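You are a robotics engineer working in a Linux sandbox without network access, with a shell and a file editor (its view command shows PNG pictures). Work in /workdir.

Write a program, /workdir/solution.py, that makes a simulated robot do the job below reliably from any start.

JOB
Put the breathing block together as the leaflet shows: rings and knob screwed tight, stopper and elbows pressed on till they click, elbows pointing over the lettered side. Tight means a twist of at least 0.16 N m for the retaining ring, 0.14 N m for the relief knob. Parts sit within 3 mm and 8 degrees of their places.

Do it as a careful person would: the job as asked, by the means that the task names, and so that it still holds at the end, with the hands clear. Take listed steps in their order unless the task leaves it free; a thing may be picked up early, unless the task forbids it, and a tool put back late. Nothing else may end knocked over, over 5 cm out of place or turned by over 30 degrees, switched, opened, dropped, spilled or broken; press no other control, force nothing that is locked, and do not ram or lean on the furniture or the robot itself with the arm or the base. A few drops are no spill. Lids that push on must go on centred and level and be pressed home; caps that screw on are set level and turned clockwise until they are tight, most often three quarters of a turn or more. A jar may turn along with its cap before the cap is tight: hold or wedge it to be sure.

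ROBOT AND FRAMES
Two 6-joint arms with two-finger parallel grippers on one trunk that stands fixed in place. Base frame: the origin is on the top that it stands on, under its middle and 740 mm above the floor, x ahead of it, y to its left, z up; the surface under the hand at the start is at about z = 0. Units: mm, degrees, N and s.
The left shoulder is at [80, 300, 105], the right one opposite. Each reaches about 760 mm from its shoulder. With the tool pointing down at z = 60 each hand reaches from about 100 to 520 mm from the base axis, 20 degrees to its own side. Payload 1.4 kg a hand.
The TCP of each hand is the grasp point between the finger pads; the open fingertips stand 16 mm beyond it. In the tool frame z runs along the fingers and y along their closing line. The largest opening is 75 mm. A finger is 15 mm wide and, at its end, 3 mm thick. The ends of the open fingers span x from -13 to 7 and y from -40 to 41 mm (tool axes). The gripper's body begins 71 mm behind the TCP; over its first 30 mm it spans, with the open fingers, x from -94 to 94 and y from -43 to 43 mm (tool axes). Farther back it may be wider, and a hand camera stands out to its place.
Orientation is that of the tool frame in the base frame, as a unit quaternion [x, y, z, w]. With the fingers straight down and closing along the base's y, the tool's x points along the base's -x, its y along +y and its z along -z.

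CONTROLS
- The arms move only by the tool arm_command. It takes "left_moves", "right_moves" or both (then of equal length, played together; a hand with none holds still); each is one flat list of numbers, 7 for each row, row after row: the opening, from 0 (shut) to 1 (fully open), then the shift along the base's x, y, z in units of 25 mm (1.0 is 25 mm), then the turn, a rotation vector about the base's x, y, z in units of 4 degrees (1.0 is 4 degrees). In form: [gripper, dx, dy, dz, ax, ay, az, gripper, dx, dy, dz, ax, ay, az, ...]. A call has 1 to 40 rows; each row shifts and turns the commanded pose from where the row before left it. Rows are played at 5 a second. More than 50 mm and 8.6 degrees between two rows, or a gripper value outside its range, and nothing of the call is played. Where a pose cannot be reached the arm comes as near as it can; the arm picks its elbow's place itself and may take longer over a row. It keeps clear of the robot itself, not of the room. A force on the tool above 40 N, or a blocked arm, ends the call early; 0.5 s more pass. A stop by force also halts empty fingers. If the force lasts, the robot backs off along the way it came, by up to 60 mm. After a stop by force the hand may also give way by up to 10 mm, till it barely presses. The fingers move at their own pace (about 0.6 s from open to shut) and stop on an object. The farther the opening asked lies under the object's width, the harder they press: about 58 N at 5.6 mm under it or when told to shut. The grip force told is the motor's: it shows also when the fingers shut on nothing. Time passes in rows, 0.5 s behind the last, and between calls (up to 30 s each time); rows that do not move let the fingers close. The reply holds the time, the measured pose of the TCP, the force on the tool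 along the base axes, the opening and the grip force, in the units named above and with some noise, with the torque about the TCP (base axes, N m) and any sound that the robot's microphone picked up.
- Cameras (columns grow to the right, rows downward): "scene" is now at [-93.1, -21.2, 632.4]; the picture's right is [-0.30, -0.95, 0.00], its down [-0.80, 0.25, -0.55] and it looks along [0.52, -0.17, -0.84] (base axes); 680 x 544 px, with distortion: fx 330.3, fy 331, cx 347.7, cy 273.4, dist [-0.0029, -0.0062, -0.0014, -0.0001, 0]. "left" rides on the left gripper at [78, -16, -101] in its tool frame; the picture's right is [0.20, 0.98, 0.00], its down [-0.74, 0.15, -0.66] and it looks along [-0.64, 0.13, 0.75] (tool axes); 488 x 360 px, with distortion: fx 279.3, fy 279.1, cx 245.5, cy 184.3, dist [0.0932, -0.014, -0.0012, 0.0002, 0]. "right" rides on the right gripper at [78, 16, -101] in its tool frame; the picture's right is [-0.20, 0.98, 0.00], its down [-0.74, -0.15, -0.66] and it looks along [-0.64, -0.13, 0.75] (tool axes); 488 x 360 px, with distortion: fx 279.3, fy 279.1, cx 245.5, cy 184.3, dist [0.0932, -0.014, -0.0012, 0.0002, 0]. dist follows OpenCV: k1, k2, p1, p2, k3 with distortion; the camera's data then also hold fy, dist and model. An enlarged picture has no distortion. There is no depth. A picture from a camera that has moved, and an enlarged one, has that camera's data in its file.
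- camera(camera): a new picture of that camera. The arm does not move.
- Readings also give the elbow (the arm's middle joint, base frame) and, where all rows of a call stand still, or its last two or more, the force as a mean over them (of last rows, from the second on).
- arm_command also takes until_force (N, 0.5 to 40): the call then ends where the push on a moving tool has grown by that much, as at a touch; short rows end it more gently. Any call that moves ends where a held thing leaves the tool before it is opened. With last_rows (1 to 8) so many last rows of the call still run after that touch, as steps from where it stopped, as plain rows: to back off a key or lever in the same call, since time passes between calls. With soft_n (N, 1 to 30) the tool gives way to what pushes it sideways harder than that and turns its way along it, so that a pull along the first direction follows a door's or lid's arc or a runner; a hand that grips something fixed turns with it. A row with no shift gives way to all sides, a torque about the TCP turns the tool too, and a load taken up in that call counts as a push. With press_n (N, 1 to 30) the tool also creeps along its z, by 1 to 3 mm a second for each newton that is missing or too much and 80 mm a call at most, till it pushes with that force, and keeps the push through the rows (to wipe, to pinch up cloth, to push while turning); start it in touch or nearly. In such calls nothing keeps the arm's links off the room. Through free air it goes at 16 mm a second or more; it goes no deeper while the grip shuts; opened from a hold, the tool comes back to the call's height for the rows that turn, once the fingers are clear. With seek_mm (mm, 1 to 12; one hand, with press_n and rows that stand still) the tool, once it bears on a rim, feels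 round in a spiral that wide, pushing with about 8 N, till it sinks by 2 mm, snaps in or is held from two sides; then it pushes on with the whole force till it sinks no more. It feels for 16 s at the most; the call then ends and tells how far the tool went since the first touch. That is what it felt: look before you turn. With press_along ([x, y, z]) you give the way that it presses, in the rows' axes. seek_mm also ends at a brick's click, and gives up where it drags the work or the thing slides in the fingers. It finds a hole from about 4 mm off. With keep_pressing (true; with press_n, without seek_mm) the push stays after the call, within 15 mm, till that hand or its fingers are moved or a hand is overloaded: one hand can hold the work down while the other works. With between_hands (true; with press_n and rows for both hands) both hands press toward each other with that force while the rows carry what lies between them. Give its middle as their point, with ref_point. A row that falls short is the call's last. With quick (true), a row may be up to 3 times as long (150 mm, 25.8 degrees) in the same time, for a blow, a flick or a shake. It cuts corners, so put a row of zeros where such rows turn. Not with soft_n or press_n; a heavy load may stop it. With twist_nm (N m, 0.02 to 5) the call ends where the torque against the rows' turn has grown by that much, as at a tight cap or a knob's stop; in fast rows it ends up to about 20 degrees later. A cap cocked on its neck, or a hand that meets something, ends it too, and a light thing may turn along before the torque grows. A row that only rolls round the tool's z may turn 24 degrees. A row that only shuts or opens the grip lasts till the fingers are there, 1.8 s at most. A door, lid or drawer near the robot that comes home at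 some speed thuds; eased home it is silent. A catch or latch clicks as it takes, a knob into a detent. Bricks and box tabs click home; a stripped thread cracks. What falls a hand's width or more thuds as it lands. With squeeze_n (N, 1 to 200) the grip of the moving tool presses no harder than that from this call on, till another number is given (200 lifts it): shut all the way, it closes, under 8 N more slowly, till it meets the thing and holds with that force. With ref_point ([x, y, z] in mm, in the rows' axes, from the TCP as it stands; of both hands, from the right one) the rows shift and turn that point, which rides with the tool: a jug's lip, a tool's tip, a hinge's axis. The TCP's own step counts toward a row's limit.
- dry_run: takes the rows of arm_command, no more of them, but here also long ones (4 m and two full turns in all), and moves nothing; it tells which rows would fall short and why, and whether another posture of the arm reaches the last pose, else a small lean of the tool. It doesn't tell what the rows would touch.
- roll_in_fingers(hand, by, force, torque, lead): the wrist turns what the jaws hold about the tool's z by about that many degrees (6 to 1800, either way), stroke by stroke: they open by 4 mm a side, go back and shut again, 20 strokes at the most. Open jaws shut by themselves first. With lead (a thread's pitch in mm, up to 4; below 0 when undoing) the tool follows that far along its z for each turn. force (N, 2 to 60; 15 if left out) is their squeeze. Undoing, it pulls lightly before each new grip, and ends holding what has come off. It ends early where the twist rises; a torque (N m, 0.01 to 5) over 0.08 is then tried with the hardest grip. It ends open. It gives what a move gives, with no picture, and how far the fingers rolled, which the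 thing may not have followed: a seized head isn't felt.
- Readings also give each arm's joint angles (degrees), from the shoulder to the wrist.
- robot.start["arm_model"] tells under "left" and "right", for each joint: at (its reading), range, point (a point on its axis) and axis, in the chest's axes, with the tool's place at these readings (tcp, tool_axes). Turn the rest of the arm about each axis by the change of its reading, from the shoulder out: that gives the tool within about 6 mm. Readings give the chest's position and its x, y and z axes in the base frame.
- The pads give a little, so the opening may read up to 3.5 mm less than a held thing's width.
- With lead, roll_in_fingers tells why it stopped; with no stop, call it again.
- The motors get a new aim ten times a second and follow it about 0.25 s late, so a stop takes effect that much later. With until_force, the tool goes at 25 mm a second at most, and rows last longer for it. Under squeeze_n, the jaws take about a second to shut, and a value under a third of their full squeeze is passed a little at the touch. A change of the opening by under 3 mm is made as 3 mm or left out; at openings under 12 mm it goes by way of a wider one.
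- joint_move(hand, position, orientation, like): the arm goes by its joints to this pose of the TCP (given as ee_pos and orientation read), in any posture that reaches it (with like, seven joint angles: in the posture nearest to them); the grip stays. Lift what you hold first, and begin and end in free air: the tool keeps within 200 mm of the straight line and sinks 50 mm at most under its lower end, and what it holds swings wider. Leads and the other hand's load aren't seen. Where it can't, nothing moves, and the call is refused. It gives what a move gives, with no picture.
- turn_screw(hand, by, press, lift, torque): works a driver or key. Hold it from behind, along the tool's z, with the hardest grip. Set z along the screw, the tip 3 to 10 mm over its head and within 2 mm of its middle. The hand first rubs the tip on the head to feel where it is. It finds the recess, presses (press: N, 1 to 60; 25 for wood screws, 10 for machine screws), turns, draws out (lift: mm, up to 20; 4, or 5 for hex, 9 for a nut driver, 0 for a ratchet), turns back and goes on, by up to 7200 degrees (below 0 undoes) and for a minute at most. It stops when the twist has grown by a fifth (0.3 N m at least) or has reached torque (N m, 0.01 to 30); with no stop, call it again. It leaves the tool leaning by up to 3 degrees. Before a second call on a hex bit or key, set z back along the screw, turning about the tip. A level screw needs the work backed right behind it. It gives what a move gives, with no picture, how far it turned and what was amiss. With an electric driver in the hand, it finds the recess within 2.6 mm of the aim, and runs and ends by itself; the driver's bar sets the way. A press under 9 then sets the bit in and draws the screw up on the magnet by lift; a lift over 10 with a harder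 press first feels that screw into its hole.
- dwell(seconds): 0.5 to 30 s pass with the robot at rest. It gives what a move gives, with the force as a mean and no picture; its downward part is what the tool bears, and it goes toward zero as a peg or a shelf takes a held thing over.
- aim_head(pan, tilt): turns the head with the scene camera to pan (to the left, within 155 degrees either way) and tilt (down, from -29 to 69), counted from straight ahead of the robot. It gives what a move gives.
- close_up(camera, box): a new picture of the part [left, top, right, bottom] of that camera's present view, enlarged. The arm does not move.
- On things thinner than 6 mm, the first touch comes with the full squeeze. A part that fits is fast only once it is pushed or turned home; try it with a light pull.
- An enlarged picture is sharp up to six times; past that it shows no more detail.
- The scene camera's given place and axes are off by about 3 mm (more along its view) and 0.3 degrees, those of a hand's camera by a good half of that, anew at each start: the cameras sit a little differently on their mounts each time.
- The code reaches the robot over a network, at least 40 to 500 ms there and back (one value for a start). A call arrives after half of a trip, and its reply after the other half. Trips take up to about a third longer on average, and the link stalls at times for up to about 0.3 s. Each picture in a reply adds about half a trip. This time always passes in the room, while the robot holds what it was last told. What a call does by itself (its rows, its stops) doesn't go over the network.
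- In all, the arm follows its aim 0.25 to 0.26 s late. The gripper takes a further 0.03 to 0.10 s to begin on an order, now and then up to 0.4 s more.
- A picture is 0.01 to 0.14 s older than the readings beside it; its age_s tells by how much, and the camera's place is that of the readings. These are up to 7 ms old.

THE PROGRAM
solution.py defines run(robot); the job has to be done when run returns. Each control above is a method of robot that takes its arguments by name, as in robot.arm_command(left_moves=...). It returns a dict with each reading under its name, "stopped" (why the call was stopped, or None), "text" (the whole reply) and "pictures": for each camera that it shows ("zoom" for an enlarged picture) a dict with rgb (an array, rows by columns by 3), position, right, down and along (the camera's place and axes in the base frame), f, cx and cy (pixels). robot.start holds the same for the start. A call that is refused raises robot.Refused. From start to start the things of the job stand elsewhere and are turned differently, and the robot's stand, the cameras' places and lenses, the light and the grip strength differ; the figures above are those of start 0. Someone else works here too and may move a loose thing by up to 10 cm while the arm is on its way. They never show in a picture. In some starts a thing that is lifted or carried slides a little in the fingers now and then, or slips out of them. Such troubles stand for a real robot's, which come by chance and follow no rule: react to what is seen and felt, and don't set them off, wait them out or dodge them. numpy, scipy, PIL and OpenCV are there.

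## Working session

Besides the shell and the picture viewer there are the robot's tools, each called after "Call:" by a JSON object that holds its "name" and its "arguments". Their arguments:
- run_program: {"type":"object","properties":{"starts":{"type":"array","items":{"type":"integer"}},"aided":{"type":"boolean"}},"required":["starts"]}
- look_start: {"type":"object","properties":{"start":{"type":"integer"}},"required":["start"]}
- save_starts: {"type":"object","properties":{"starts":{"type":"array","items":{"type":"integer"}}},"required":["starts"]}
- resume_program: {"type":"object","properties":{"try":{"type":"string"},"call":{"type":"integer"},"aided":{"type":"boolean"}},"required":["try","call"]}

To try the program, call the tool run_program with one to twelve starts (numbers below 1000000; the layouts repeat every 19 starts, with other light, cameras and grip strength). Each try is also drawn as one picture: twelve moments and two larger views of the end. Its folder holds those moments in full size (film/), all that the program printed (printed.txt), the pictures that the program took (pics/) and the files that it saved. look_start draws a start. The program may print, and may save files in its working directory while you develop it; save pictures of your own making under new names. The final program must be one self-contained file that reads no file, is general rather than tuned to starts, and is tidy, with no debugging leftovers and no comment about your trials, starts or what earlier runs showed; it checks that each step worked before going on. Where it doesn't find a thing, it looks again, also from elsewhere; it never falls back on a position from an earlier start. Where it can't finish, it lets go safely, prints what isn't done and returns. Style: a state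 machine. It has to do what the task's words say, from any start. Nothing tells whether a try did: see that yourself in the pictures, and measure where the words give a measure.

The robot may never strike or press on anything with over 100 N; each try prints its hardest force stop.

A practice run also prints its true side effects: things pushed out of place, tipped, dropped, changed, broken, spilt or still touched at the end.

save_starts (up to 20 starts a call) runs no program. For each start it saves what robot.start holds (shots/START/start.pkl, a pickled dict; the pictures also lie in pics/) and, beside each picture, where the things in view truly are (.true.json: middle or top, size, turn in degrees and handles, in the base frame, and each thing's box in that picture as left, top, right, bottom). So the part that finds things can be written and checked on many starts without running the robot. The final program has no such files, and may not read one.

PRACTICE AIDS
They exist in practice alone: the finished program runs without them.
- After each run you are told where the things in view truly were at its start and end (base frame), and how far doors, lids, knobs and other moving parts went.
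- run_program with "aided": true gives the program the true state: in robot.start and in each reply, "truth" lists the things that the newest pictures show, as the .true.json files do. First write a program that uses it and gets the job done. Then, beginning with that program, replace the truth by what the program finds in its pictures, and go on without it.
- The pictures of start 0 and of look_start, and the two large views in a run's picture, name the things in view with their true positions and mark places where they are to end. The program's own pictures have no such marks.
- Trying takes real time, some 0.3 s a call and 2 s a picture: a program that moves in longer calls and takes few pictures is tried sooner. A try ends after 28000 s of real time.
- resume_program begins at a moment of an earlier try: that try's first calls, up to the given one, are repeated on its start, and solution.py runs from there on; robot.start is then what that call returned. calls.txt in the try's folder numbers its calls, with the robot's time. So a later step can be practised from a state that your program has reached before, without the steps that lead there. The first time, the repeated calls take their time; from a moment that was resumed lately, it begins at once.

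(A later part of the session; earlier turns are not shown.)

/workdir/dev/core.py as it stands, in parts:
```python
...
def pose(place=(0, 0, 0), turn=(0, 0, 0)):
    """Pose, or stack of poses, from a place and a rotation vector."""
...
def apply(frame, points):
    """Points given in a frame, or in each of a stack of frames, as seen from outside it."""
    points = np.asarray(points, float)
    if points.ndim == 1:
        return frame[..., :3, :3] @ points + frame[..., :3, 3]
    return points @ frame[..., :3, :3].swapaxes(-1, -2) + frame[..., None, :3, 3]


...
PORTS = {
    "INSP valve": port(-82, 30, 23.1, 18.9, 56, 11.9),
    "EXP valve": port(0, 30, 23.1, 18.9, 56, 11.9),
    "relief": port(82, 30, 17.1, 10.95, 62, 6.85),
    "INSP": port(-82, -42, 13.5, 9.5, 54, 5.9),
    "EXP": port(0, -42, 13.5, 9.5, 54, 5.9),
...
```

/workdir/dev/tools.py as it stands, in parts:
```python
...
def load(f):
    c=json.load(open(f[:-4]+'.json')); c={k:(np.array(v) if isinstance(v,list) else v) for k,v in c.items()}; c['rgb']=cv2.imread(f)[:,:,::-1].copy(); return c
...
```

```bash
cd /workdir && cat dev/tools.py dev/mont.py; cat tmp/cal4.py | head -80; cat tmp/steps.py | head -60; cat solution.py
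```

```text
import json, cv2, numpy as np, glob, pickle, time, sys, os
from mont import mont
np.set_printoptions(precision=2,suppress=True,linewidth=220)
def load(f):
    c=json.load(open(f[:-4]+'.json')); c={k:(np.array(v) if isinstance(v,list) else v) for k,v in c.items()}; c['rgb']=cv2.imread(f)[:,:,::-1].copy(); return c
def draw(rgb,uv,col=(0,0,255),im=None,k=2):
    if im is None: im=cv2.resize(rgb[:,:,::-1],None,fx=k,fy=k,interpolation=cv2.INTER_CUBIC)
    for u,v in uv:
        x,y=int(round((u+.5)*k-.5)),int(round((v+.5)*k-.5))
        if 0<=x<im.shape[1] and 0<=y<im.shape[0]:
            if k>1: cv2.circle(im,(x,y),1,col,-1)
            else: im[y,x]=col
    return im
import sys,cv2,numpy as np,os
def mont(ims,cols,out,labels=None,size=None):
    ims=[cv2.imread(i) if isinstance(i,str) else i for i in ims]
    H,W=size or ims[0].shape[:2]
    g=[]
    for k,i in enumerate(ims):
        s=min(H/i.shape[0],W/i.shape[1]); j=cv2.resize(i,None,fx=s,fy=s,interpolation=cv2.INTER_AREA if s<1 else cv2.INTER_CUBIC) if s!=1 else i
        c=np.zeros((H,W,3),np.uint8); c[:j.shape[0],:j.shape[1]]=j[:H,:W]
        if labels: cv2.putText(c,str(labels[k]),(4,16),0,0.5,(0,0,255),1,cv2.LINE_AA)
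        g.append(c)
    while len(g)%cols: g.append(np.zeros((H,W,3),np.uint8))
    cv2.imwrite(out,np.vstack([np.hstack(g[k:k+cols]) for k in range(0,len(g),cols)]))
if __name__=='__main__':
    f=sys.argv[3:]; mont(f,int(sys.argv[2]),sys.argv[1],[os.path.basename(x) for x in f])
import sys; sys.path.insert(0,'dev')
from core import *
import pickle,time
from scipy.optimize import least_squares
np.set_printoptions(precision=2,suppress=True,linewidth=220)
IDX=[0,1,3,4,5,6]
def canon(r,h): return (np.array(r[h+'_joint angles'])[IDX]-[0,0,0,0,90,0])*([-1,1,1,1,-1,-1] if h=='left' else 1)
def tool(r,h): return pose(r[h+'_ee_pos'],Rotation.from_quat(r[h+'_orientation']).as_rotvec(degrees=True))
def fk(q):
    s=lambda a:np.array([np.sin(np.radians(a)),0,np.cos(np.radians(a))]); ph=q[1:4].sum()
    W=np.array([20,0,105.1])+264*s(q[1])+252.3*s(q[1]+q[2]-13.75)+74*s(ph)
    return about(Z,q[0])@pose(W)@about(Y,ph)@about(X,q[4])@about(Z,q[5])@pose((44,0,166.3))
BLOCK=Shape(*PORTS.values()); D={}
for run in ('005_start4','005_start5'):
    L=pickle.load(open(f'runs/{run}/log.pkl','rb')); S=L['start']; t=S['truth'][0]; B=pose([*t['centre'][:2],0],[0,0,t['yaw']])
    f=View(L['scene'][0]).locate(BLOCK,B,(4,4,3,.2,.2,1),Z*50,2.5); print('scene',f.score,change(B,f.place))
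    for h in ('left','right'):
        c=S['pictures'][h]; Mt=inv(tool(S,h))@Lens(c).place
        f=View(c,Mt).locate(Fingers(75),pose(),(2,2,2,.15,.15,.15),Mt[:3,3],1.2); print(h,'fingers',round(f.score,2),change(pose(),f.place)); Mt=inv(f.place)@Mt
        out=[]; base=pose((60,300 if h=='left' else -300,0)); t0=time.time()
        for hh,r,c,q in L['views']:
            if hh!=h: continue
            T=tool(r,h); v=View(c,T@Mt,[Placed(Fingers(75),T)]); f=v.locate(BLOCK,B,(10,10,8,3,3,3),Z*50,3.5)
            q0=canon(r,h); qq=least_squares(lambda q:np.r_[(q-q0)/.04,change(base@fk(q),T)/[.12,.12,.12,.06,.06,.06]],q0).x
            out.append((qq,inv(f.place)@T,f.score,(np.array(q)-[0,0,0,0,90,0])*([-1,1,1,1,-1,-1] if h=='left' else 1)))
        print(np.array([o[2] for o in out]),(time.time()-t0)/len(out)); D[run,h]=(base,B,out)
pickle.dump(D,open('tmp/D2.pkl','wb'))
exec(open('tmp/cal4.py').read().split("BLOCK=")[0])
from tools import *
BLOCK=Shape(*PORTS.values()); TR=pickle.load(open('tmp/truth.pkl','rb'))
def ik(T):
    W=apply(T,(-44,0,-166.3)); a=bearing(W); M=about(Z,-a)@T; ph=np.degrees(np.arctan2(M[0,2],M[2,2]))%360
    r=norm(W[:2])-20-74*np.sin(np.radians(ph)); z=W[2]-105.1-74*np.cos(np.radians(ph)); d=np.hypot(r,z)
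    q2=np.degrees(np.arctan2(r,z)-np.arccos((264**2+d*d-252.3**2)/(2*264*d))); q3=np.degrees(np.arccos((d*d-264**2-252.3**2)/(2*264*252.3)))+13.75
    return np.array([a,q2,q3,ph-q2-q3,-np.degrees(np.arcsin(M[1,2])),np.degrees(np.arctan2(M[1,0],M[1,1]))])
MT={'left':pose([77.61,-17.28,-100.28],[-34.31,-27.97,74.67]),'right':pose([77.79,16.51,-100.97],[-29.5,-36.24,96.86])}
ks=np.array(list(range(1,8))+list(range(6,-8,-1))+list(range(-6,5))+[-8,8,0,-16]); unit=np.array([.1,.1,.1,.25,.25,.25])
ims=[]
for s in (0,1,3,4,7,9,10,13):
    fs=[f for f in sorted(glob.glob(f'runs/008_start{s}/pics/*t.png')) if '000_' not in f]; h='left' if 'left' in fs[0] else 'right'
    t=TR[s][0]; B=pose([*t['centre'][:2],0],[0,0,t['yaw']]); base=pose((60,300 if h=='left' else -300,0)); Q=[];QT=[]; G=B
    for i,f in enumerate(fs):
        c=load(f); v=View(c); T=v.place@inv(MT[h]); v.covers=[Placed(Fingers(75),T)]
        if i==0:
            for k in range(3): G=v.locate(BLOCK,G,(10,10,8,3,3,3),Z*50,3.5).place
            G0=G
        fit=v.locate(BLOCK,G,(2,2,2,.5,.5,.5),Z*50,2.5); G=fit.place
        Q.append(ik(inv(base)@T)); QT.append(ik(inv(base)@G0@inv(G)@T))
    Q=np.array(Q); QT=np.array(QT); sg=np.array([-1,1,1,1,-1,-1] if h=='left' else [1]*6)
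    print(s,h,round(fit.score,2))
    for j in range(6):
        im=np.full((200,320,3),255,np.uint8); m=Q[:32,j].mean()
        for y,col in ((ks*unit[j]*sg[j],(0,0,0)),(Q[:,j]-m,(255,0,0)),(QT[:,j]-QT[:32,j].mean(),(0,0,255))):
            cv2.polylines(im,[np.c_[8+np.arange(len(y))*8.5,100-y/unit[j]*11].astype(np.int32)],False,col,1,cv2.LINE_AA)
        cv2.putText(im,f'{s}{h[0]} j{j+1}',(230,15),0,.5,(0,120,0)); ims.append(im)
mont(ims,6,'tmp/m.png')
import sys; sys.path.insert(0,'/workdir/dev')
from ex import *
import time
def run(robot):
    t0=time.time()
    T=robot.start['truth']; B=np.array(T[0]['centre'],float)
    log={'start':robot.start,'steps':[],'tiles':[]}
    arms={h:Arm(robot,h) for h in ('left','right')}
    for h,A in arms.items():
        s=1 if h=='left' else -1; base=A.K.P[0]*[1,1,0]
        az=np.degrees(np.arctan2(*(A.p-base)[1::-1]))
        A.go(base+rv([0,0,az])@[220,0,150],ori(az,10),joint=True,hold=0)
        A.go(base+rv([0,0,s*115])@[220,0,150],ori(s*115,10),joint=True,hold=0)
    pan=float(np.degrees(np.arctan2(B[1]+21,B[0]+93)))
    r=robot.aim_head(pan=pan,tilt=54); log['head']=r
    r=robot.camera(camera='scene'); sc=r['pictures']['scene']; log['scene']=r
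    for v in (200,330):
        for u in (115,265,415,565):
            log['tiles'].append(robot.close_up(camera='scene',box=[u-100,v-80,u+100,v+80]))
    h='left' if B[1]>-50 else 'right'; A=arms[h]; base=A.K.P[0]*[1,1,0]
    az=np.degrees(np.arctan2(*(B-base)[1::-1]))
    A.go(base+rv([0,0,az])@[220,0,150],ori(az,10),joint=True,hold=0)
    A.go([B[0],B[1],115]-rv([0,0,az])@[25,0,0],ori(az,12),joint=True,hold=2)
    q0=A.q.copy(); unit=np.array([.1,.1,.1,.25,.25,.25])
    for k in list(range(1,8))+list(range(6,-8,-1))+list(range(-6,5))+[-8,8,0,-16,16]:
        r=A.play([A.K.fk(q0+unit*k)]); c=robot.camera(camera=h)['pictures'][h]
        log['steps'].append((h,k,q0+unit*k,r,c))
    print('real',time.time()-t0,'sim',r['t'],time.strftime('%X'))
    pickle.dump(log,open('log.pkl','wb'))
```

```bash
cd /workdir && cat dev/ex.py dev/kin.py; ls runs/008_start0/pics | head -30; ls runs/008_start0; cat runs/008_start0/calls.txt | head -20
```

```text
from kin import *
import pickle
np.set_printoptions(precision=2,suppress=True,linewidth=200)
DOWN=np.diag([-1.,1,-1])
def ori(yaw,tilt=0): return rv([0,0,yaw])@rv([0,-tilt,0])@DOWN
class Arm:
    def __init__(s,robot,h):
        s.robot=robot; s.h=h; s.K=Kin(robot.start,h); s.r=robot.start
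        s.p,s.R=pose(s.r,h); s.q=s.K.ik(s.p,s.R,joints(s.r,h)); s.g=1.0
    def ok(s,p,R,m=3):
        q=s.K.ik(np.array(p,float),R,s.q); a,B=s.K.fk(q)
        return np.linalg.norm(a-p)<0.1 and (q>s.K.lim[:,0]+m).all() and (q<s.K.lim[:,1]-m).all()
    def play(s,poses,**kw):
        rows=[]
        for p,R in poses:
            rows+=[s.g,*((p-s.p)/25),*(logr(R@s.R.T)/4)]; s.p,s.R=p,R; s.q=s.K.ik(p,R,s.q)
        s.r=s.robot.arm_command(**{s.h+'_moves':[float(x) for x in rows]},**kw)
        if s.r['stopped']: print('STOPPED',s.r['stopped'])
        return s.r
    def go(s,p,R=None,step=40,joint=False,hold=1,**kw):
        p=np.array(p,float); R=s.R if R is None else R
        w=logr(R@s.R.T)
        n=int(max(1,np.ceil(np.linalg.norm(p-s.p)/step),np.ceil(np.linalg.norm(w)/7.5)))
        if joint:
            q=s.K.ik(p,R,s.q); n=int(n*1.3)+1
            ps=[s.K.fk(s.q+(q-s.q)*k/n) for k in range(1,n+1)]
        else: ps=[(s.p+(p-s.p)*k/n,rv(w*k/n)@s.R) for k in range(1,n+1)]
        return s.play(ps+[ps[-1]]*hold,**kw)
    def grip(s,g,**kw):
        s.g=g; return s.play([(s.p,s.R)],**kw)
def proj(c,P):
    P=np.asarray(P,float)-c['position']; z=P@c['along']
    return np.stack([c['cx']+c['f']*(P@c['right'])/z,c['cy']+c.get('fy',c['f'])*(P@c['down'])/z],-1)
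def zoom(robot,cam,c,P,half):
    H,W=c['rgb'].shape[:2]; u,v=proj(c,P); hh=half*H/W
    u=min(max(u,half),W-half); v=min(max(v,hh),H-hh)
    return robot.close_up(camera=cam,box=[float(u-half),float(v-hh),float(u+half),float(v+hh)])['pictures']['zoom']
import numpy as np
from scipy.spatial.transform import Rotation as Rot
def rv(v): return Rot.from_rotvec(np.radians(v)).as_matrix()
def logr(R): return np.degrees(Rot.from_matrix(R).as_rotvec())
IDX=[0,1,3,4,5,6]
class Kin:
    def __init__(s, start, hand):
        m=start['arm_model'][hand]
        c=np.array([0,0,105.0])
        s.q0=np.array(m['at'])[IDX]; s.P=np.array(m['point'])[IDX]+c
        A=np.array(m['axis'])[IDX]; s.A=A/np.linalg.norm(A,axis=1)[:,None]
        s.p0=np.array(m['tcp'])+c
        U,_,V=np.linalg.svd(np.array(m['tool_axes']).T); s.R0=U@V
        s.lim=np.array(m['range'])[IDX]
    def fk(s,q,jac=False):
        R=np.eye(3); t=np.zeros(3); ax=[];pt=[]
        for i in range(6):
            a=R@s.A[i]; p=R@s.P[i]+t; ax.append(a); pt.append(p)
            Q=rv(a*(q[i]-s.q0[i])); R=Q@R; t=Q@(t-p)+p
        p=R@s.p0+t; R=R@s.R0
        if not jac: return p,R
        J=np.array([np.r_[np.cross(a,p-o)*np.pi/180,a] for a,o in zip(ax,pt)]).T
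        return p,R,J
    def ik(s,p,R,q):
        q=np.array(q,float)
        for _ in range(30):
            a,B,J=s.fk(q,True); e=np.r_[p-a,logr(R@B.T)]
            if np.abs(e).max()<1e-4: break
            d=np.linalg.solve(J,e); q+=d*min(1,15/np.abs(d).max())
        return q
def pose(r,h): return np.array(r[h+'_ee_pos']),Rot.from_quat(r[h+'_orientation']).as_matrix()
def joints(r,h): return np.array(r[h+'_joint angles'])[IDX]
000_left.json
000_left.png
000_right.json
000_right.png
000_scene.json
000_scene.png
008_scene.json
008_scene.png
009_zoom.json
009_zoom.png
010_zoom.json
010_zoom.png
011_zoom.json
011_zoom.png
012_zoom.json
012_zoom.png
013_zoom.json
013_zoom.png
014_zoom.json
014_zoom.png
015_zoom.json
015_zoom.png
016_zoom.json
016_zoom.png
021_right.json
021_right.png
023_right.json
023_right.png
026_right.json
026_right.png
calls.txt
film
film.png
pics
printed.txt
solution.py
1 1.9 s arm_command
2 7.0 s arm_command
3 10.4 s arm_command
4 13.2 s arm_command
5 14.7 s aim_head
6 15.0 s camera
7 15.5 s close_up
8 16.0 s close_up
9 16.5 s close_up
10 17.0 s close_up
11 17.5 s close_up
12 18.1 s close_up
13 18.6 s close_up
14 19.1 s close_up
15 25.0 s arm_command
16 26.6 s arm_command
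17 27.9 s arm_command
18 28.3 s camera
19 29.6 s arm_command
20 29.9 s camera
```

View /workdir/start0/pics/000_scene.png

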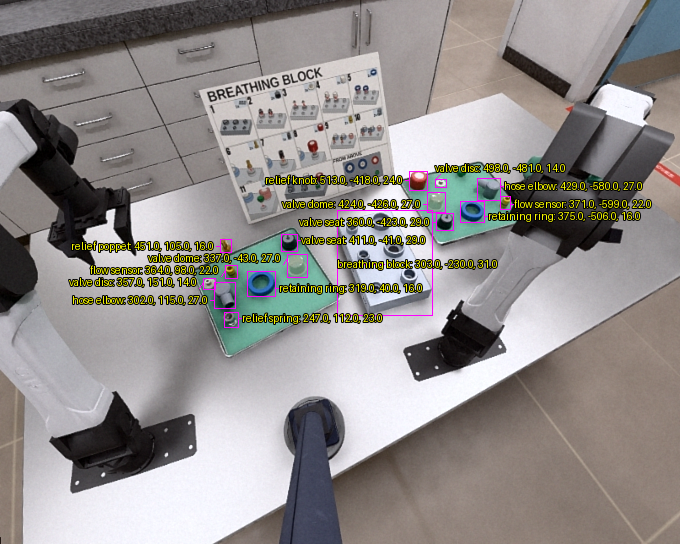

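```bash
cd /workdir && python -c "
import pickle,numpy as np
T=pickle.load(open('tmp/truth.pkl','rb'))
for t in T[0]: print(t)
for s in range(19):
    b=T[s][0]; print(s,'block',np.round(b['centre'][:2]),round(b['yaw']))
"; ls pics tmp | head -120
```

```text
{'name': 'breathing block', 'centre': [303.0, -230.0, 31.0], 'size': [240.0, 140.0, 62.0], 'yaw': -180.0, 'tilt': 0, 'foot_top_z': [0.0, 62.0]}
{'name': 'valve seat', 'centre': [411.0, -41.0, 29.0], 'size': [37.0, 37.0, 41.0], 'yaw': -40.0, 'tilt': 0, 'foot_top_z': [8.0, 49.0]}
{'name': 'valve disc', 'centre': [357.0, 151.0, 14.0], 'size': [27.0, 27.0, 12.0], 'yaw': 49.0, 'tilt': 0, 'foot_top_z': [8.0, 20.0]}
{'name': 'valve dome', 'centre': [337.0, -43.0, 27.0], 'size': [45.0, 45.0, 37.0], 'yaw': -77.0, 'tilt': 0, 'foot_top_z': [8.0, 45.0]}
{'name': 'flow sensor', 'centre': [364.0, 98.0, 22.0], 'size': [18.0, 18.0, 28.0], 'yaw': -33.0, 'tilt': 0, 'foot_top_z': [8.0, 36.0]}
{'name': 'valve seat', 'centre': [360.0, -423.0, 29.0], 'size': [37.0, 37.0, 41.0], 'yaw': -172.0, 'tilt': 0, 'foot_top_z': [8.0, 49.0]}
{'name': 'valve disc', 'centre': [498.0, -481.0, 14.0], 'size': [27.0, 27.0, 12.0], 'yaw': -149.0, 'tilt': 0, 'foot_top_z': [8.0, 20.0]}
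{'name': 'valve dome', 'centre': [424.0, -426.0, 27.0], 'size': [45.0, 45.0, 37.0], 'yaw': -89.0, 'tilt': 0, 'foot_top_z': [8.0, 45.0]}
{'name': 'flow sensor', 'centre': [371.0, -599.0, 22.0], 'size': [18.0, 18.0, 28.0], 'yaw': 115.0, 'tilt': 0, 'foot_top_z': [8.0, 36.0]}
{'name': 'relief poppet', 'centre': [451.0, 105.0, 16.0], 'size': [21.0, 21.0, 32.0], 'yaw': 177.0, 'tilt': 0, 'foot_top_z': [0.0, 32.0], 'box': [-14, 71, 7, 100]}
{'name': 'relief spring', 'centre': [247.0, 112.0, 23.0], 'size': [20.0, 20.0, 30.0], 'yaw': -146.0, 'tilt': 0, 'foot_top_z': [8.0, 38.0]}
{'name': 'retaining ring', 'centre': [319.0, 40.0, 16.0], 'size': [56.0, 56.0, 16.0], 'yaw': -77.0, 'tilt': 0, 'foot_top_z': [8.0, 24.0]}
{'name': 'hose elbow', 'centre': [302.0, 115.0, 27.0], 'size': [34.0, 56.0, 38.0], 'yaw': -77.0, 'tilt': 0, 'foot_top_z': [8.0, 46.0]}
{'name': 'retaining ring', 'centre': [375.0, -506.0, 16.0], 'size': [56.0, 56.0, 16.0], 'yaw': -2.0, 'tilt': 0, 'foot_top_z': [8.0, 24.0]}
{'name': 'hose elbow', 'centre': [429.0, -580.0, 27.0], 'size': [34.0, 56.0, 38.0], 'yaw': 121.0, 'tilt': 0, 'foot_top_z': [8.0, 46.0]}
{'name': 'relief knob', 'centre': [513.0, -418.0, 24.0], 'size': [44.0, 44.0, 32.0], 'yaw': -24.0, 'tilt': 0, 'foot_top_z': [8.0, 40.0]}
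0 block [ 303. -230.] -180
1 block [ 294. -121.] 6
2 block [352. -95.] 139
3 block [ 404. -125.] -153
4 block [314.  -6.] -6
5 block [305.  20.] -179
6 block [ 292. -134.] 24
7 block [ 320. -245.] 173
8 block [308. -13.] -55
9 block [306. -48.] -168
10 block [ 316. -133.] -91
11 block [351. -42.] -109
12 block [284. -42.] 131
13 block [302.   4.] 132
14 block [ 318. -202.] 130
15 block [ 287. -311.] 163
16 block [ 247. -217.] -92
17 block [312.  73.] -41
18 block [ 335. -138.] -78
pics:

tmp:
D.pkl
D2.pkl
G.pkl
G2.pkl
ba.py
ba2.py
ba3.py
cal.py
cal2.py
cal3.py
cal4.py
cal5.py
dome.py
fing.py
fing2.py
fing3.py
fing4.py
kin2.py
m.png
m2.png
map.py
ov.py
ov0.png
ov1.png
ov2.png
ov3.png
prof.py
rect.py
steps.py
truth.pkl
```

```bash
cd /workdir && python dev/mont.py tmp/m.png 4 runs/008_start16/pics/0{09,10,11,12,13,14,15,16}_zoom.png && python -c "
import cv2
i=cv2.imread('tmp/m.png'); cv2.imwrite('tmp/m.png',cv2.resize(i,None,fx=.7,fy=.7,interpolation=cv2.INTER_AREA))"; ls runs; ls runs/002*/pics | head -40
```

```text
002_start0
003_start4
004_start4
005_start4
005_start5
006_start2
007_start4
008_start0
008_start1
008_start10
008_start13
008_start15
008_start16
008_start3
008_start4
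008_start7
008_start9
001_zoom.png
002_zoom.png
003_zoom.png
004_zoom.png
005_zoom.png
006_zoom.png
007_zoom.png
008_zoom.png
```

View /workdir/tmp/m.png

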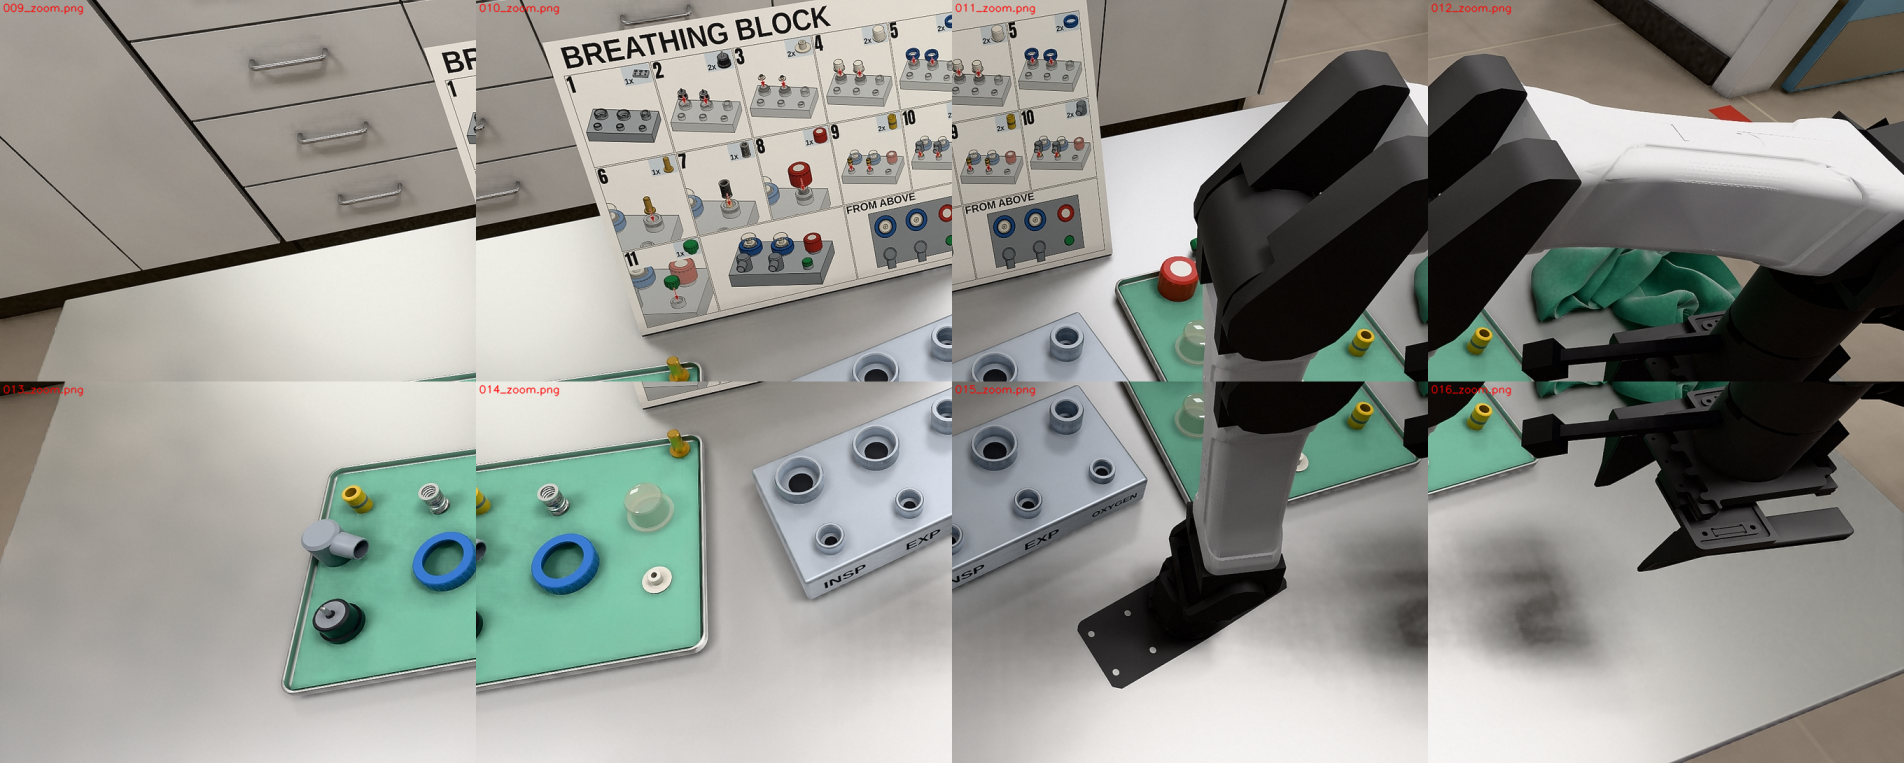

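```bash
cd /workdir && cat tmp/cal5.py; python - <<'E'
import pickle,numpy as np
np.set_printoptions(precision=2,suppress=True,linewidth=200)
D=pickle.load(open('tmp/D2.pkl','rb'))
for k,(base,B,out) in D.items():
    print(k); last=None
    for q,T,s,c in out:
        if last is not None: print(q.round(0),c-q,np.sign(c-last).astype(int))
        last=c
S=pickle.load(open('shots/0/start.pkl','rb')); print(S['arm_model']['left']); print(S['text'][:1500])
E
```

```text
exec(open('tmp/cal4.py').read().split("BLOCK=")[0])
D=pickle.load(open('tmp/D2.pkl','rb'))
def lever(q):
    s=lambda a:np.sin(np.radians(a)); ph=q[1:4].sum()
    h=s(ph)*np.cos(np.radians(q[4])); f=s(q[1]+q[2]-13.75)
    return np.array([0,1.4*s(q[1])+f+.3*h,f+.3*h,h,s(q[4])*np.cos(np.radians(ph)),0])
for key,(base,B,out) in D.items():
  out=[o for o in out if o[2]>.45]; print(key,len(out))
  qm=np.mean([o[0] for o in out],0)
  for use in ('','g','t','l','m','b','gb','tb','lb','mb','gtb','gtbm','gtblm'):
    def res(x,full=False):
        Bm=changed(B,np.r_[x[12:14],0,0,0,x[14]]); e=[]
        bs=base@pose(x[29:32],[x[27],x[28],0]) if 't' in use else base
        for q,E,s,qc in out:
            qq=q+x[:6]+('l' in use)*x[15:21]*(q-qm)/57.3+('b' in use)*x[21:27]*np.tanh((qc-q)/np.array([.1,.2,.2,.3,.3,.3]))+('g' in use)*x[32:38]*lever(q)
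            e.append(change(bs@fk(qq)@pose(x[6:9],x[9:12]),Bm@E))
        e=np.array(e)
        if full: return e
        m=10 if 'm' in use else 1
        return np.r_[(e/[.2,.2,.2,.1,.1,.1]).ravel(),x[:6]/2,x[6:9]/.3/m,x[9:12]/.2/m,x[12:14]/.3,x[14]/.3,x[15:21]/2,x[21:27]/.5,x[27:29]/1,x[29:32]/3,x[32:38]/1]
    x=least_squares(res,np.zeros(38)).x; e=res(x,True)
    print(' %5s'%use,'rms %.2f %.2f'%(np.sqrt((e[:,:3]**2).mean()),np.sqrt((e[:,3:]**2).mean())),'off',x[:6].round(1),*[f'{k} {v.round(1 if k!="b" else 2)}' for k,v in (('m',x[6:12]),('l',x[15:21]),('b',x[21:27]),('t',x[27:32]),('g',x[33:37])) if k in use])
('005_start4', 'left')
[-47.  26.  74.  79.   5.  59.] [-0.12 -0.28  0.14 -0.42 -0.53 -0.78] [-1 -1  1 -1 -1 -1]
[-62.  27.  69.  83. -10. -83.] [-0.14  0.13  0.01  0.11 -0.46 -0.71] [-1  1 -1  1 -1 -1]
[-38.  27.  68.  83.   7.  69.] [-0.03  0.48 -0.66  0.65  0.33  0.68] [ 1  1 -1  1  1  1]
[-53.   9.  93.  71.  -4.  -3.] [ 0.03  0.04 -0.15 -0.19 -0.27 -0.52] [-1 -1  1 -1 -1 -1]
[-42.   8.  95.  69.  11.  50.] [-0.14  0.01 -0.15 -0.33  0.23  0.46] [ 1 -1  1 -1  1  1]
[-53.  17.  81.  78.   6. -26.] [ 0.06  0.5  -0.53  0.56 -0.29 -0.64] [-1  1 -1  1 -1 -1]
[-50.  26.  76.  78.   0.  35.] [ 0.05  0.43 -0.57  0.15 -0.35  0.72] [ 1  1 -1 -1 -1  1]
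('005_start4', 'right')
[51. 28. 71. 83.  1. 57.] [ 0.01  0.31 -0.39  0.59 -0.32 -0.33] [-1  1 -1  1 -1 -1]
[53. 24. 72. 80.  5. 62.] [ 0.19 -0.09 -0.26 -0.08  0.56  0.5 ] [ 1 -1  1 -1  1  1]
[54. 11. 90. 73.  5.  3.] [-0.05 -0.1  -0.   -0.45 -0.29 -0.43] [ 1 -1  1 -1 -1 -1]
[62. 19. 79. 82.  8. 55.] [ 0.23  0.44 -0.37  0.46  0.63  0.57] [ 1  1 -1  1  1  1]
[48. 25. 74. 79. -5. 50.] [ 0.07  0.73 -0.66  0.13 -0.58 -0.42] [-1  1 -1 -1 -1 -1]
[50. 22. 82. 75.  0. 37.] [ 0.22 -0.26  0.04 -0.41  0.4  -0.32] [ 1 -1  1 -1  1 -1]
[54. 16. 85. 72.  6. 15.] [ 0.26 -0.17 -0.06 -0.37  0.57 -0.19] [ 1 -1  1 -1  1 -1]
[ 52.  20.  82.  74.   6. -71.] [ 0.05  0.25 -0.24  0.32 -0.2  -0.19] [-1  1 -1  1 -1 -1]
[ 42.  -3. 109.  58.  -6. -22.] [-0.08 -0.03 -0.03 -0.37 -0.39  0.58] [-1 -1  1 -1 -1  1]
[ 45.  19.  83.  76.  -4. -73.] [ 0.22  0.36 -0.28  0.39  0.6  -0.15] [ 1  1 -1  1  1 -1]
[49. 19. 81. 81.  2. 17.] [ 0.09 -0.05 -0.14  0.46  0.41  0.79] [ 1  1 -1  1  1  1]
[ 46.  18.  86.  70.  -2. -39.] [ 0.14 -0.05  0.06 -0.6  -0.29 -0.4 ] [-1 -1  1 -1 -1 -1]
[48. 15. 87. 75.  1.  6.] [ 0.09 -0.16  0.18  0.27  0.37  0.69] [ 1 -1  1  1  1  1]
[ 33.  15.  86.  74. -11. -59.] [ 0.05  0.1   0.08 -0.56 -0.41 -0.37] [-1  1 -1 -1 -1 -1]
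[52. 17. 82. 78. -4. 72.] [ 0.24  0.44 -0.35  0.38  0.39  0.66] [ 1  1 -1  1  1  1]
('005_start5', 'left')
[-45.  20.  83.  77.   6.  59.] [-0.1  -0.26  0.38 -0.67 -0.68 -0.6 ] [-1 -1  1 -1 -1 -1]
[-61.  21.  78.  81. -10. -84.] [-0.11 -0.03  0.    0.17 -0.6  -0.57] [-1  1 -1  1 -1 -1]
[-36.  21.  76.  81.   6.  70.] [ 0.08 -0.25  0.3   0.03  0.43  0.64] [ 1  1 -1  1  1  1]
[-52.   4.  98.  71.  -3.  -3.] [-0.08 -0.36  0.32 -0.44 -0.69 -0.71] [-1 -1  1 -1 -1 -1]
[-40.   3. 101.  69.  11.  50.] [ 0.14 -0.28  0.34 -0.61  0.53  0.88] [ 1 -1  1 -1  1  1]
[-52.  12.  88.  77.   6. -26.] [-0.11 -0.03  0.05  0.17 -0.43 -0.63] [-1  1 -1  1 -1 -1]
[-49.  20.  84.  76.   1.  35.] [-0.01  0.09 -0.   -0.48 -0.68  0.78] [ 1  1 -1 -1 -1  1]
('005_start5', 'right')
[57. 27. 67. 81.  5. 62.] [-0.02  0.3   0.1  -0.03 -0.25 -0.86] [-1  1 -1  1 -1 -1]
[57. 15. 85. 74.  4.  3.] [ 0.18 -0.26  0.08 -0.36 -0.02 -0.61] [ 1 -1  1 -1 -1 -1]
[64. 23. 74. 84.  7. 54.] [ 0.2   0.36 -0.28  0.48  0.44  0.73] [ 1  1 -1  1  1  1]
[51. 29. 69. 81. -4. 50.] [-0.    0.54 -0.49 -0.08 -0.53 -0.61] [-1  1 -1 -1 -1 -1]
[54. 25. 77. 76.  0. 37.] [ 0.06 -0.12 -0.19 -0.13  0.37 -0.69] [ 1 -1  1 -1  1 -1]
[57. 20. 81. 73.  5. 15.] [ 0.19 -0.21 -0.03 -0.2   0.6  -0.57] [ 1 -1  1 -1  1 -1]
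[ 56.  24.  77.  76.   6. -70.] [-0.08  0.36 -0.48  0.54 -0.13 -0.83] [-1  1 -1  1 -1 -1]
[ 46.   1. 106.  58.  -6. -21.] [-0.05 -0.26 -0.07 -0.31 -0.28  0.44] [-1 -1  1 -1 -1  1]
[ 49.  22.  79.  77.  -4. -72.] [ 0.05  0.15 -0.2   0.45  0.33 -0.78] [ 1  1 -1  1  1 -1]
[52. 23. 76. 83.  2. 17.] [ 0.19 -0.18  0.47 -0.2   0.41  0.66] [ 1  1 -1  1  1  1]
[ 50.  21.  82.  71.  -2. -39.] [ 0.06 -0.5   0.59 -0.6  -0.12 -0.5 ] [-1 -1  1 -1 -1 -1]
[51. 18. 83. 76.  1.  6.] [ 0.16 -0.38  0.29  0.15  0.31  0.63] [ 1 -1  1  1  1  1]
[ 37.  18.  83.  74. -10. -58.] [-0.14 -0.26  0.13 -0.29 -0.48 -0.71] [-1 -1 -1 -1 -1 -1]
[55. 21. 76. 80. -4. 72.] [0.19 0.28 0.03 0.19 0.49 0.78] [ 1  1 -1  1  1  1]
[61. 24. 75. 80.  7. 55.] [ 0.27  0.06  0.2  -0.48  0.65 -0.4 ] [ 1  1 -1 -1  1 -1]
{'at': [0.24, 24.6, 0.01, 75.58, 79.41, 89.6, 0.71], 'range': [[-148.0, 173.0], [-88.0, 118.0], [0.0, 0.0], [2.0, 175.0], [-88.0, 88.0], [2.0, 178.0], [-118.0, 118.0]], 'point': [[60.0, 300.0, -40.9], [80.0, 299.9, 0.0], [80.0, 299.9, 0.0], [189.9, 299.4, 240.1], [441.6, 298.4, 255.8], [481.7, 298.2, 182.1], [442.4, 298.2, 146.6]], 'axis': [[0.0, 0.0, -1.0], [0.0042, 1.0, 0.0], [0.0, 0.0, 0.0], [0.0042, 1.0, 0.0], [0.0042, 1.0, 0.0], [1.0, -0.0042, 0.0072], [-0.0072, 0.0069, 1.0]], 'slides': [False, False, False, False, False, False, False], 'tcp': [399.4, 296.9, 15.2], 'tool_axes': [[-0.9999, -0.0082, -0.0071], [-0.0082, 0.9999, -0.007], [0.0072, -0.0069, -1.0]]}
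t: 0.0
left_ee_pos: [399.4, 297.0, 120.3]
left_orientation: [-0.004, 1.0, -0.003, 0.004]
left_ft_force: [0.5, 0.0, 0.8]
left_moment: [0.01, 0.0, 0.02]
left_grip_width: 74.9
left_gripper_force: 0.1
left_joint angles: [0.2, 24.6, 0.0, 75.6, 79.4, 89.6, 0.7]
left_elbow: [190.0, 299.2, 345.0]
right_ee_pos: [177.2, -529.4, 130.8]
right_orientation: [0.004, 1.0, 0.002, -0.007]
right_ft_force: [0.4, -0.4, 1.0]
right_moment: [0.01, 0.0, 0.01]
right_grip_width: 74.9
right_gripper_force: 0.1
right_joint angles: [-54.7, 2.4, 0.0, 101.0, 77.3, 90.5, -54.1]
right_elbow: [78.0, -325.2, 369.0]
chest position: [-0.2, -0.1, 104.9]
chest axes: [[1.0, 0.0, 0.0], [0.0, 1.0, 0.0], [0.0, 0.0, 1.0]]
head pan, tilt: [-17.5, 56.8]
```

```bash
cd /workdir && python - <<'E'
import pickle,numpy as np,sys
sys.path.insert(0,'dev')
from core import *
T=pickle.load(open('tmp/truth.pkl','rb'))
L,R=np.array([60,300]),np.array([60,-300])
for s in range(19):
    b=T[s][0]; B=pose([*b['centre'][:2],0],[0,0,b['yaw']])
    P=np.array([apply(B,p.place[:3,3])[:2] for p in PORTS.values()])
    far=sorted([(int(min(norm(t['centre'][:2]-L),norm(t['centre'][:2]-R))),t['name'].split()[1]) for t in T[s][1:] if len(t['name'].split())>1])
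    print(s,'L',norm(P-L,axis=1).astype(int),'R',norm(P-R,axis=1).astype(int),far[0],far[-3:])
E
```

```text
0 L [647 610 582 586 545 513] R [327 246 165 343 267 196] (265, 'spring') [(463, 'elbow'), (468, 'knob'), (473, 'disc')]
1 L [426 454 493 496 520 555] R [249 311 380 202 275 351] (126, 'sensor') [(380, 'elbow'), (397, 'knob'), (436, 'sensor')]
2 L [577 498 420 565 483 402] R [358 327 316 423 397 388] (232, 'seat') [(394, 'dome'), (407, 'stopper'), (435, 'elbow')]
3 L [597 576 565 530 505 493] R [468 387 305 469 388 306] (139, 'elbow') [(560, 'ring'), (601, 'elbow'), (623, 'disc')]
4 L [320 377 442 378 428 486] R [375 413 462 310 354 411] (215, 'seat') [(383, 'spring'), (385, 'elbow'), (393, 'disc')]
5 L [449 395 351 403 341 289] R [438 379 331 488 436 395] (193, 'seat') [(414, 'dome'), (428, 'spring'), (443, 'poppet')]
6 L [463 462 475 534 534 545] R [215 292 371 198 279 361] (141, 'seat') [(387, 'dome'), (399, 'spring'), (410, 'poppet')]
7 L [675 629 591 619 568 526] R [338 257 178 357 282 212] (246, 'seat') [(424, 'disc'), (447, 'elbow'), (458, 'poppet')]
8 L [321 402 483 317 399 480] R [434 408 397 369 338 325] (215, 'disc') [(403, 'sensor'), (423, 'spring'), (467, 'sensor')]
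9 L [490 453 430 429 387 360] R [409 336 268 443 377 317] (168, 'sensor') [(348, 'spring'), (373, 'poppet'), (383, 'sensor')]
10 L [454 519 588 411 482 556] R [379 330 296 329 271 229] (219, 'disc') [(403, 'poppet'), (409, 'seat'), (425, 'elbow')]
11 L [441 475 519 374 413 463] R [475 404 338 446 370 296] (201, 'disc') [(378, 'elbow'), (429, 'seat'), (441, 'dome')]
12 L [494 413 334 487 405 323] R [310 311 334 381 383 401] (143, 'disc') [(446, 'dome'), (453, 'spring'), (460, 'poppet')]
13 L [466 384 303 464 382 300] R [353 359 382 425 430 449] (152, 'seat') [(414, 'spring'), (466, 'disc'), (521, 'poppet')]
14 L [651 571 493 637 556 475] R [288 247 230 348 315 302] (220, 'seat') [(376, 'elbow'), (427, 'sensor'), (465, 'poppet')]
15 L [726 675 631 674 618 570] R [303 221 140 317 241 169] (228, 'seat') [(447, 'elbow'), (459, 'spring'), (478, 'poppet')]
16 L [488 561 637 458 535 614] R [274 231 214 222 167 142] (145, 'seat') [(407, 'dome'), (423, 'poppet'), (471, 'block')]
17 L [258 339 421 261 342 423] R [495 479 477 427 408 405] (167, 'disc') [(395, 'elbow'), (429, 'disc'), (462, 'poppet')]
18 L [454 528 604 425 504 583] R [379 347 333 318 279 261] (160, 'sensor') [(392, 'knob'), (399, 'stopper'), (464, 'ring')]
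```

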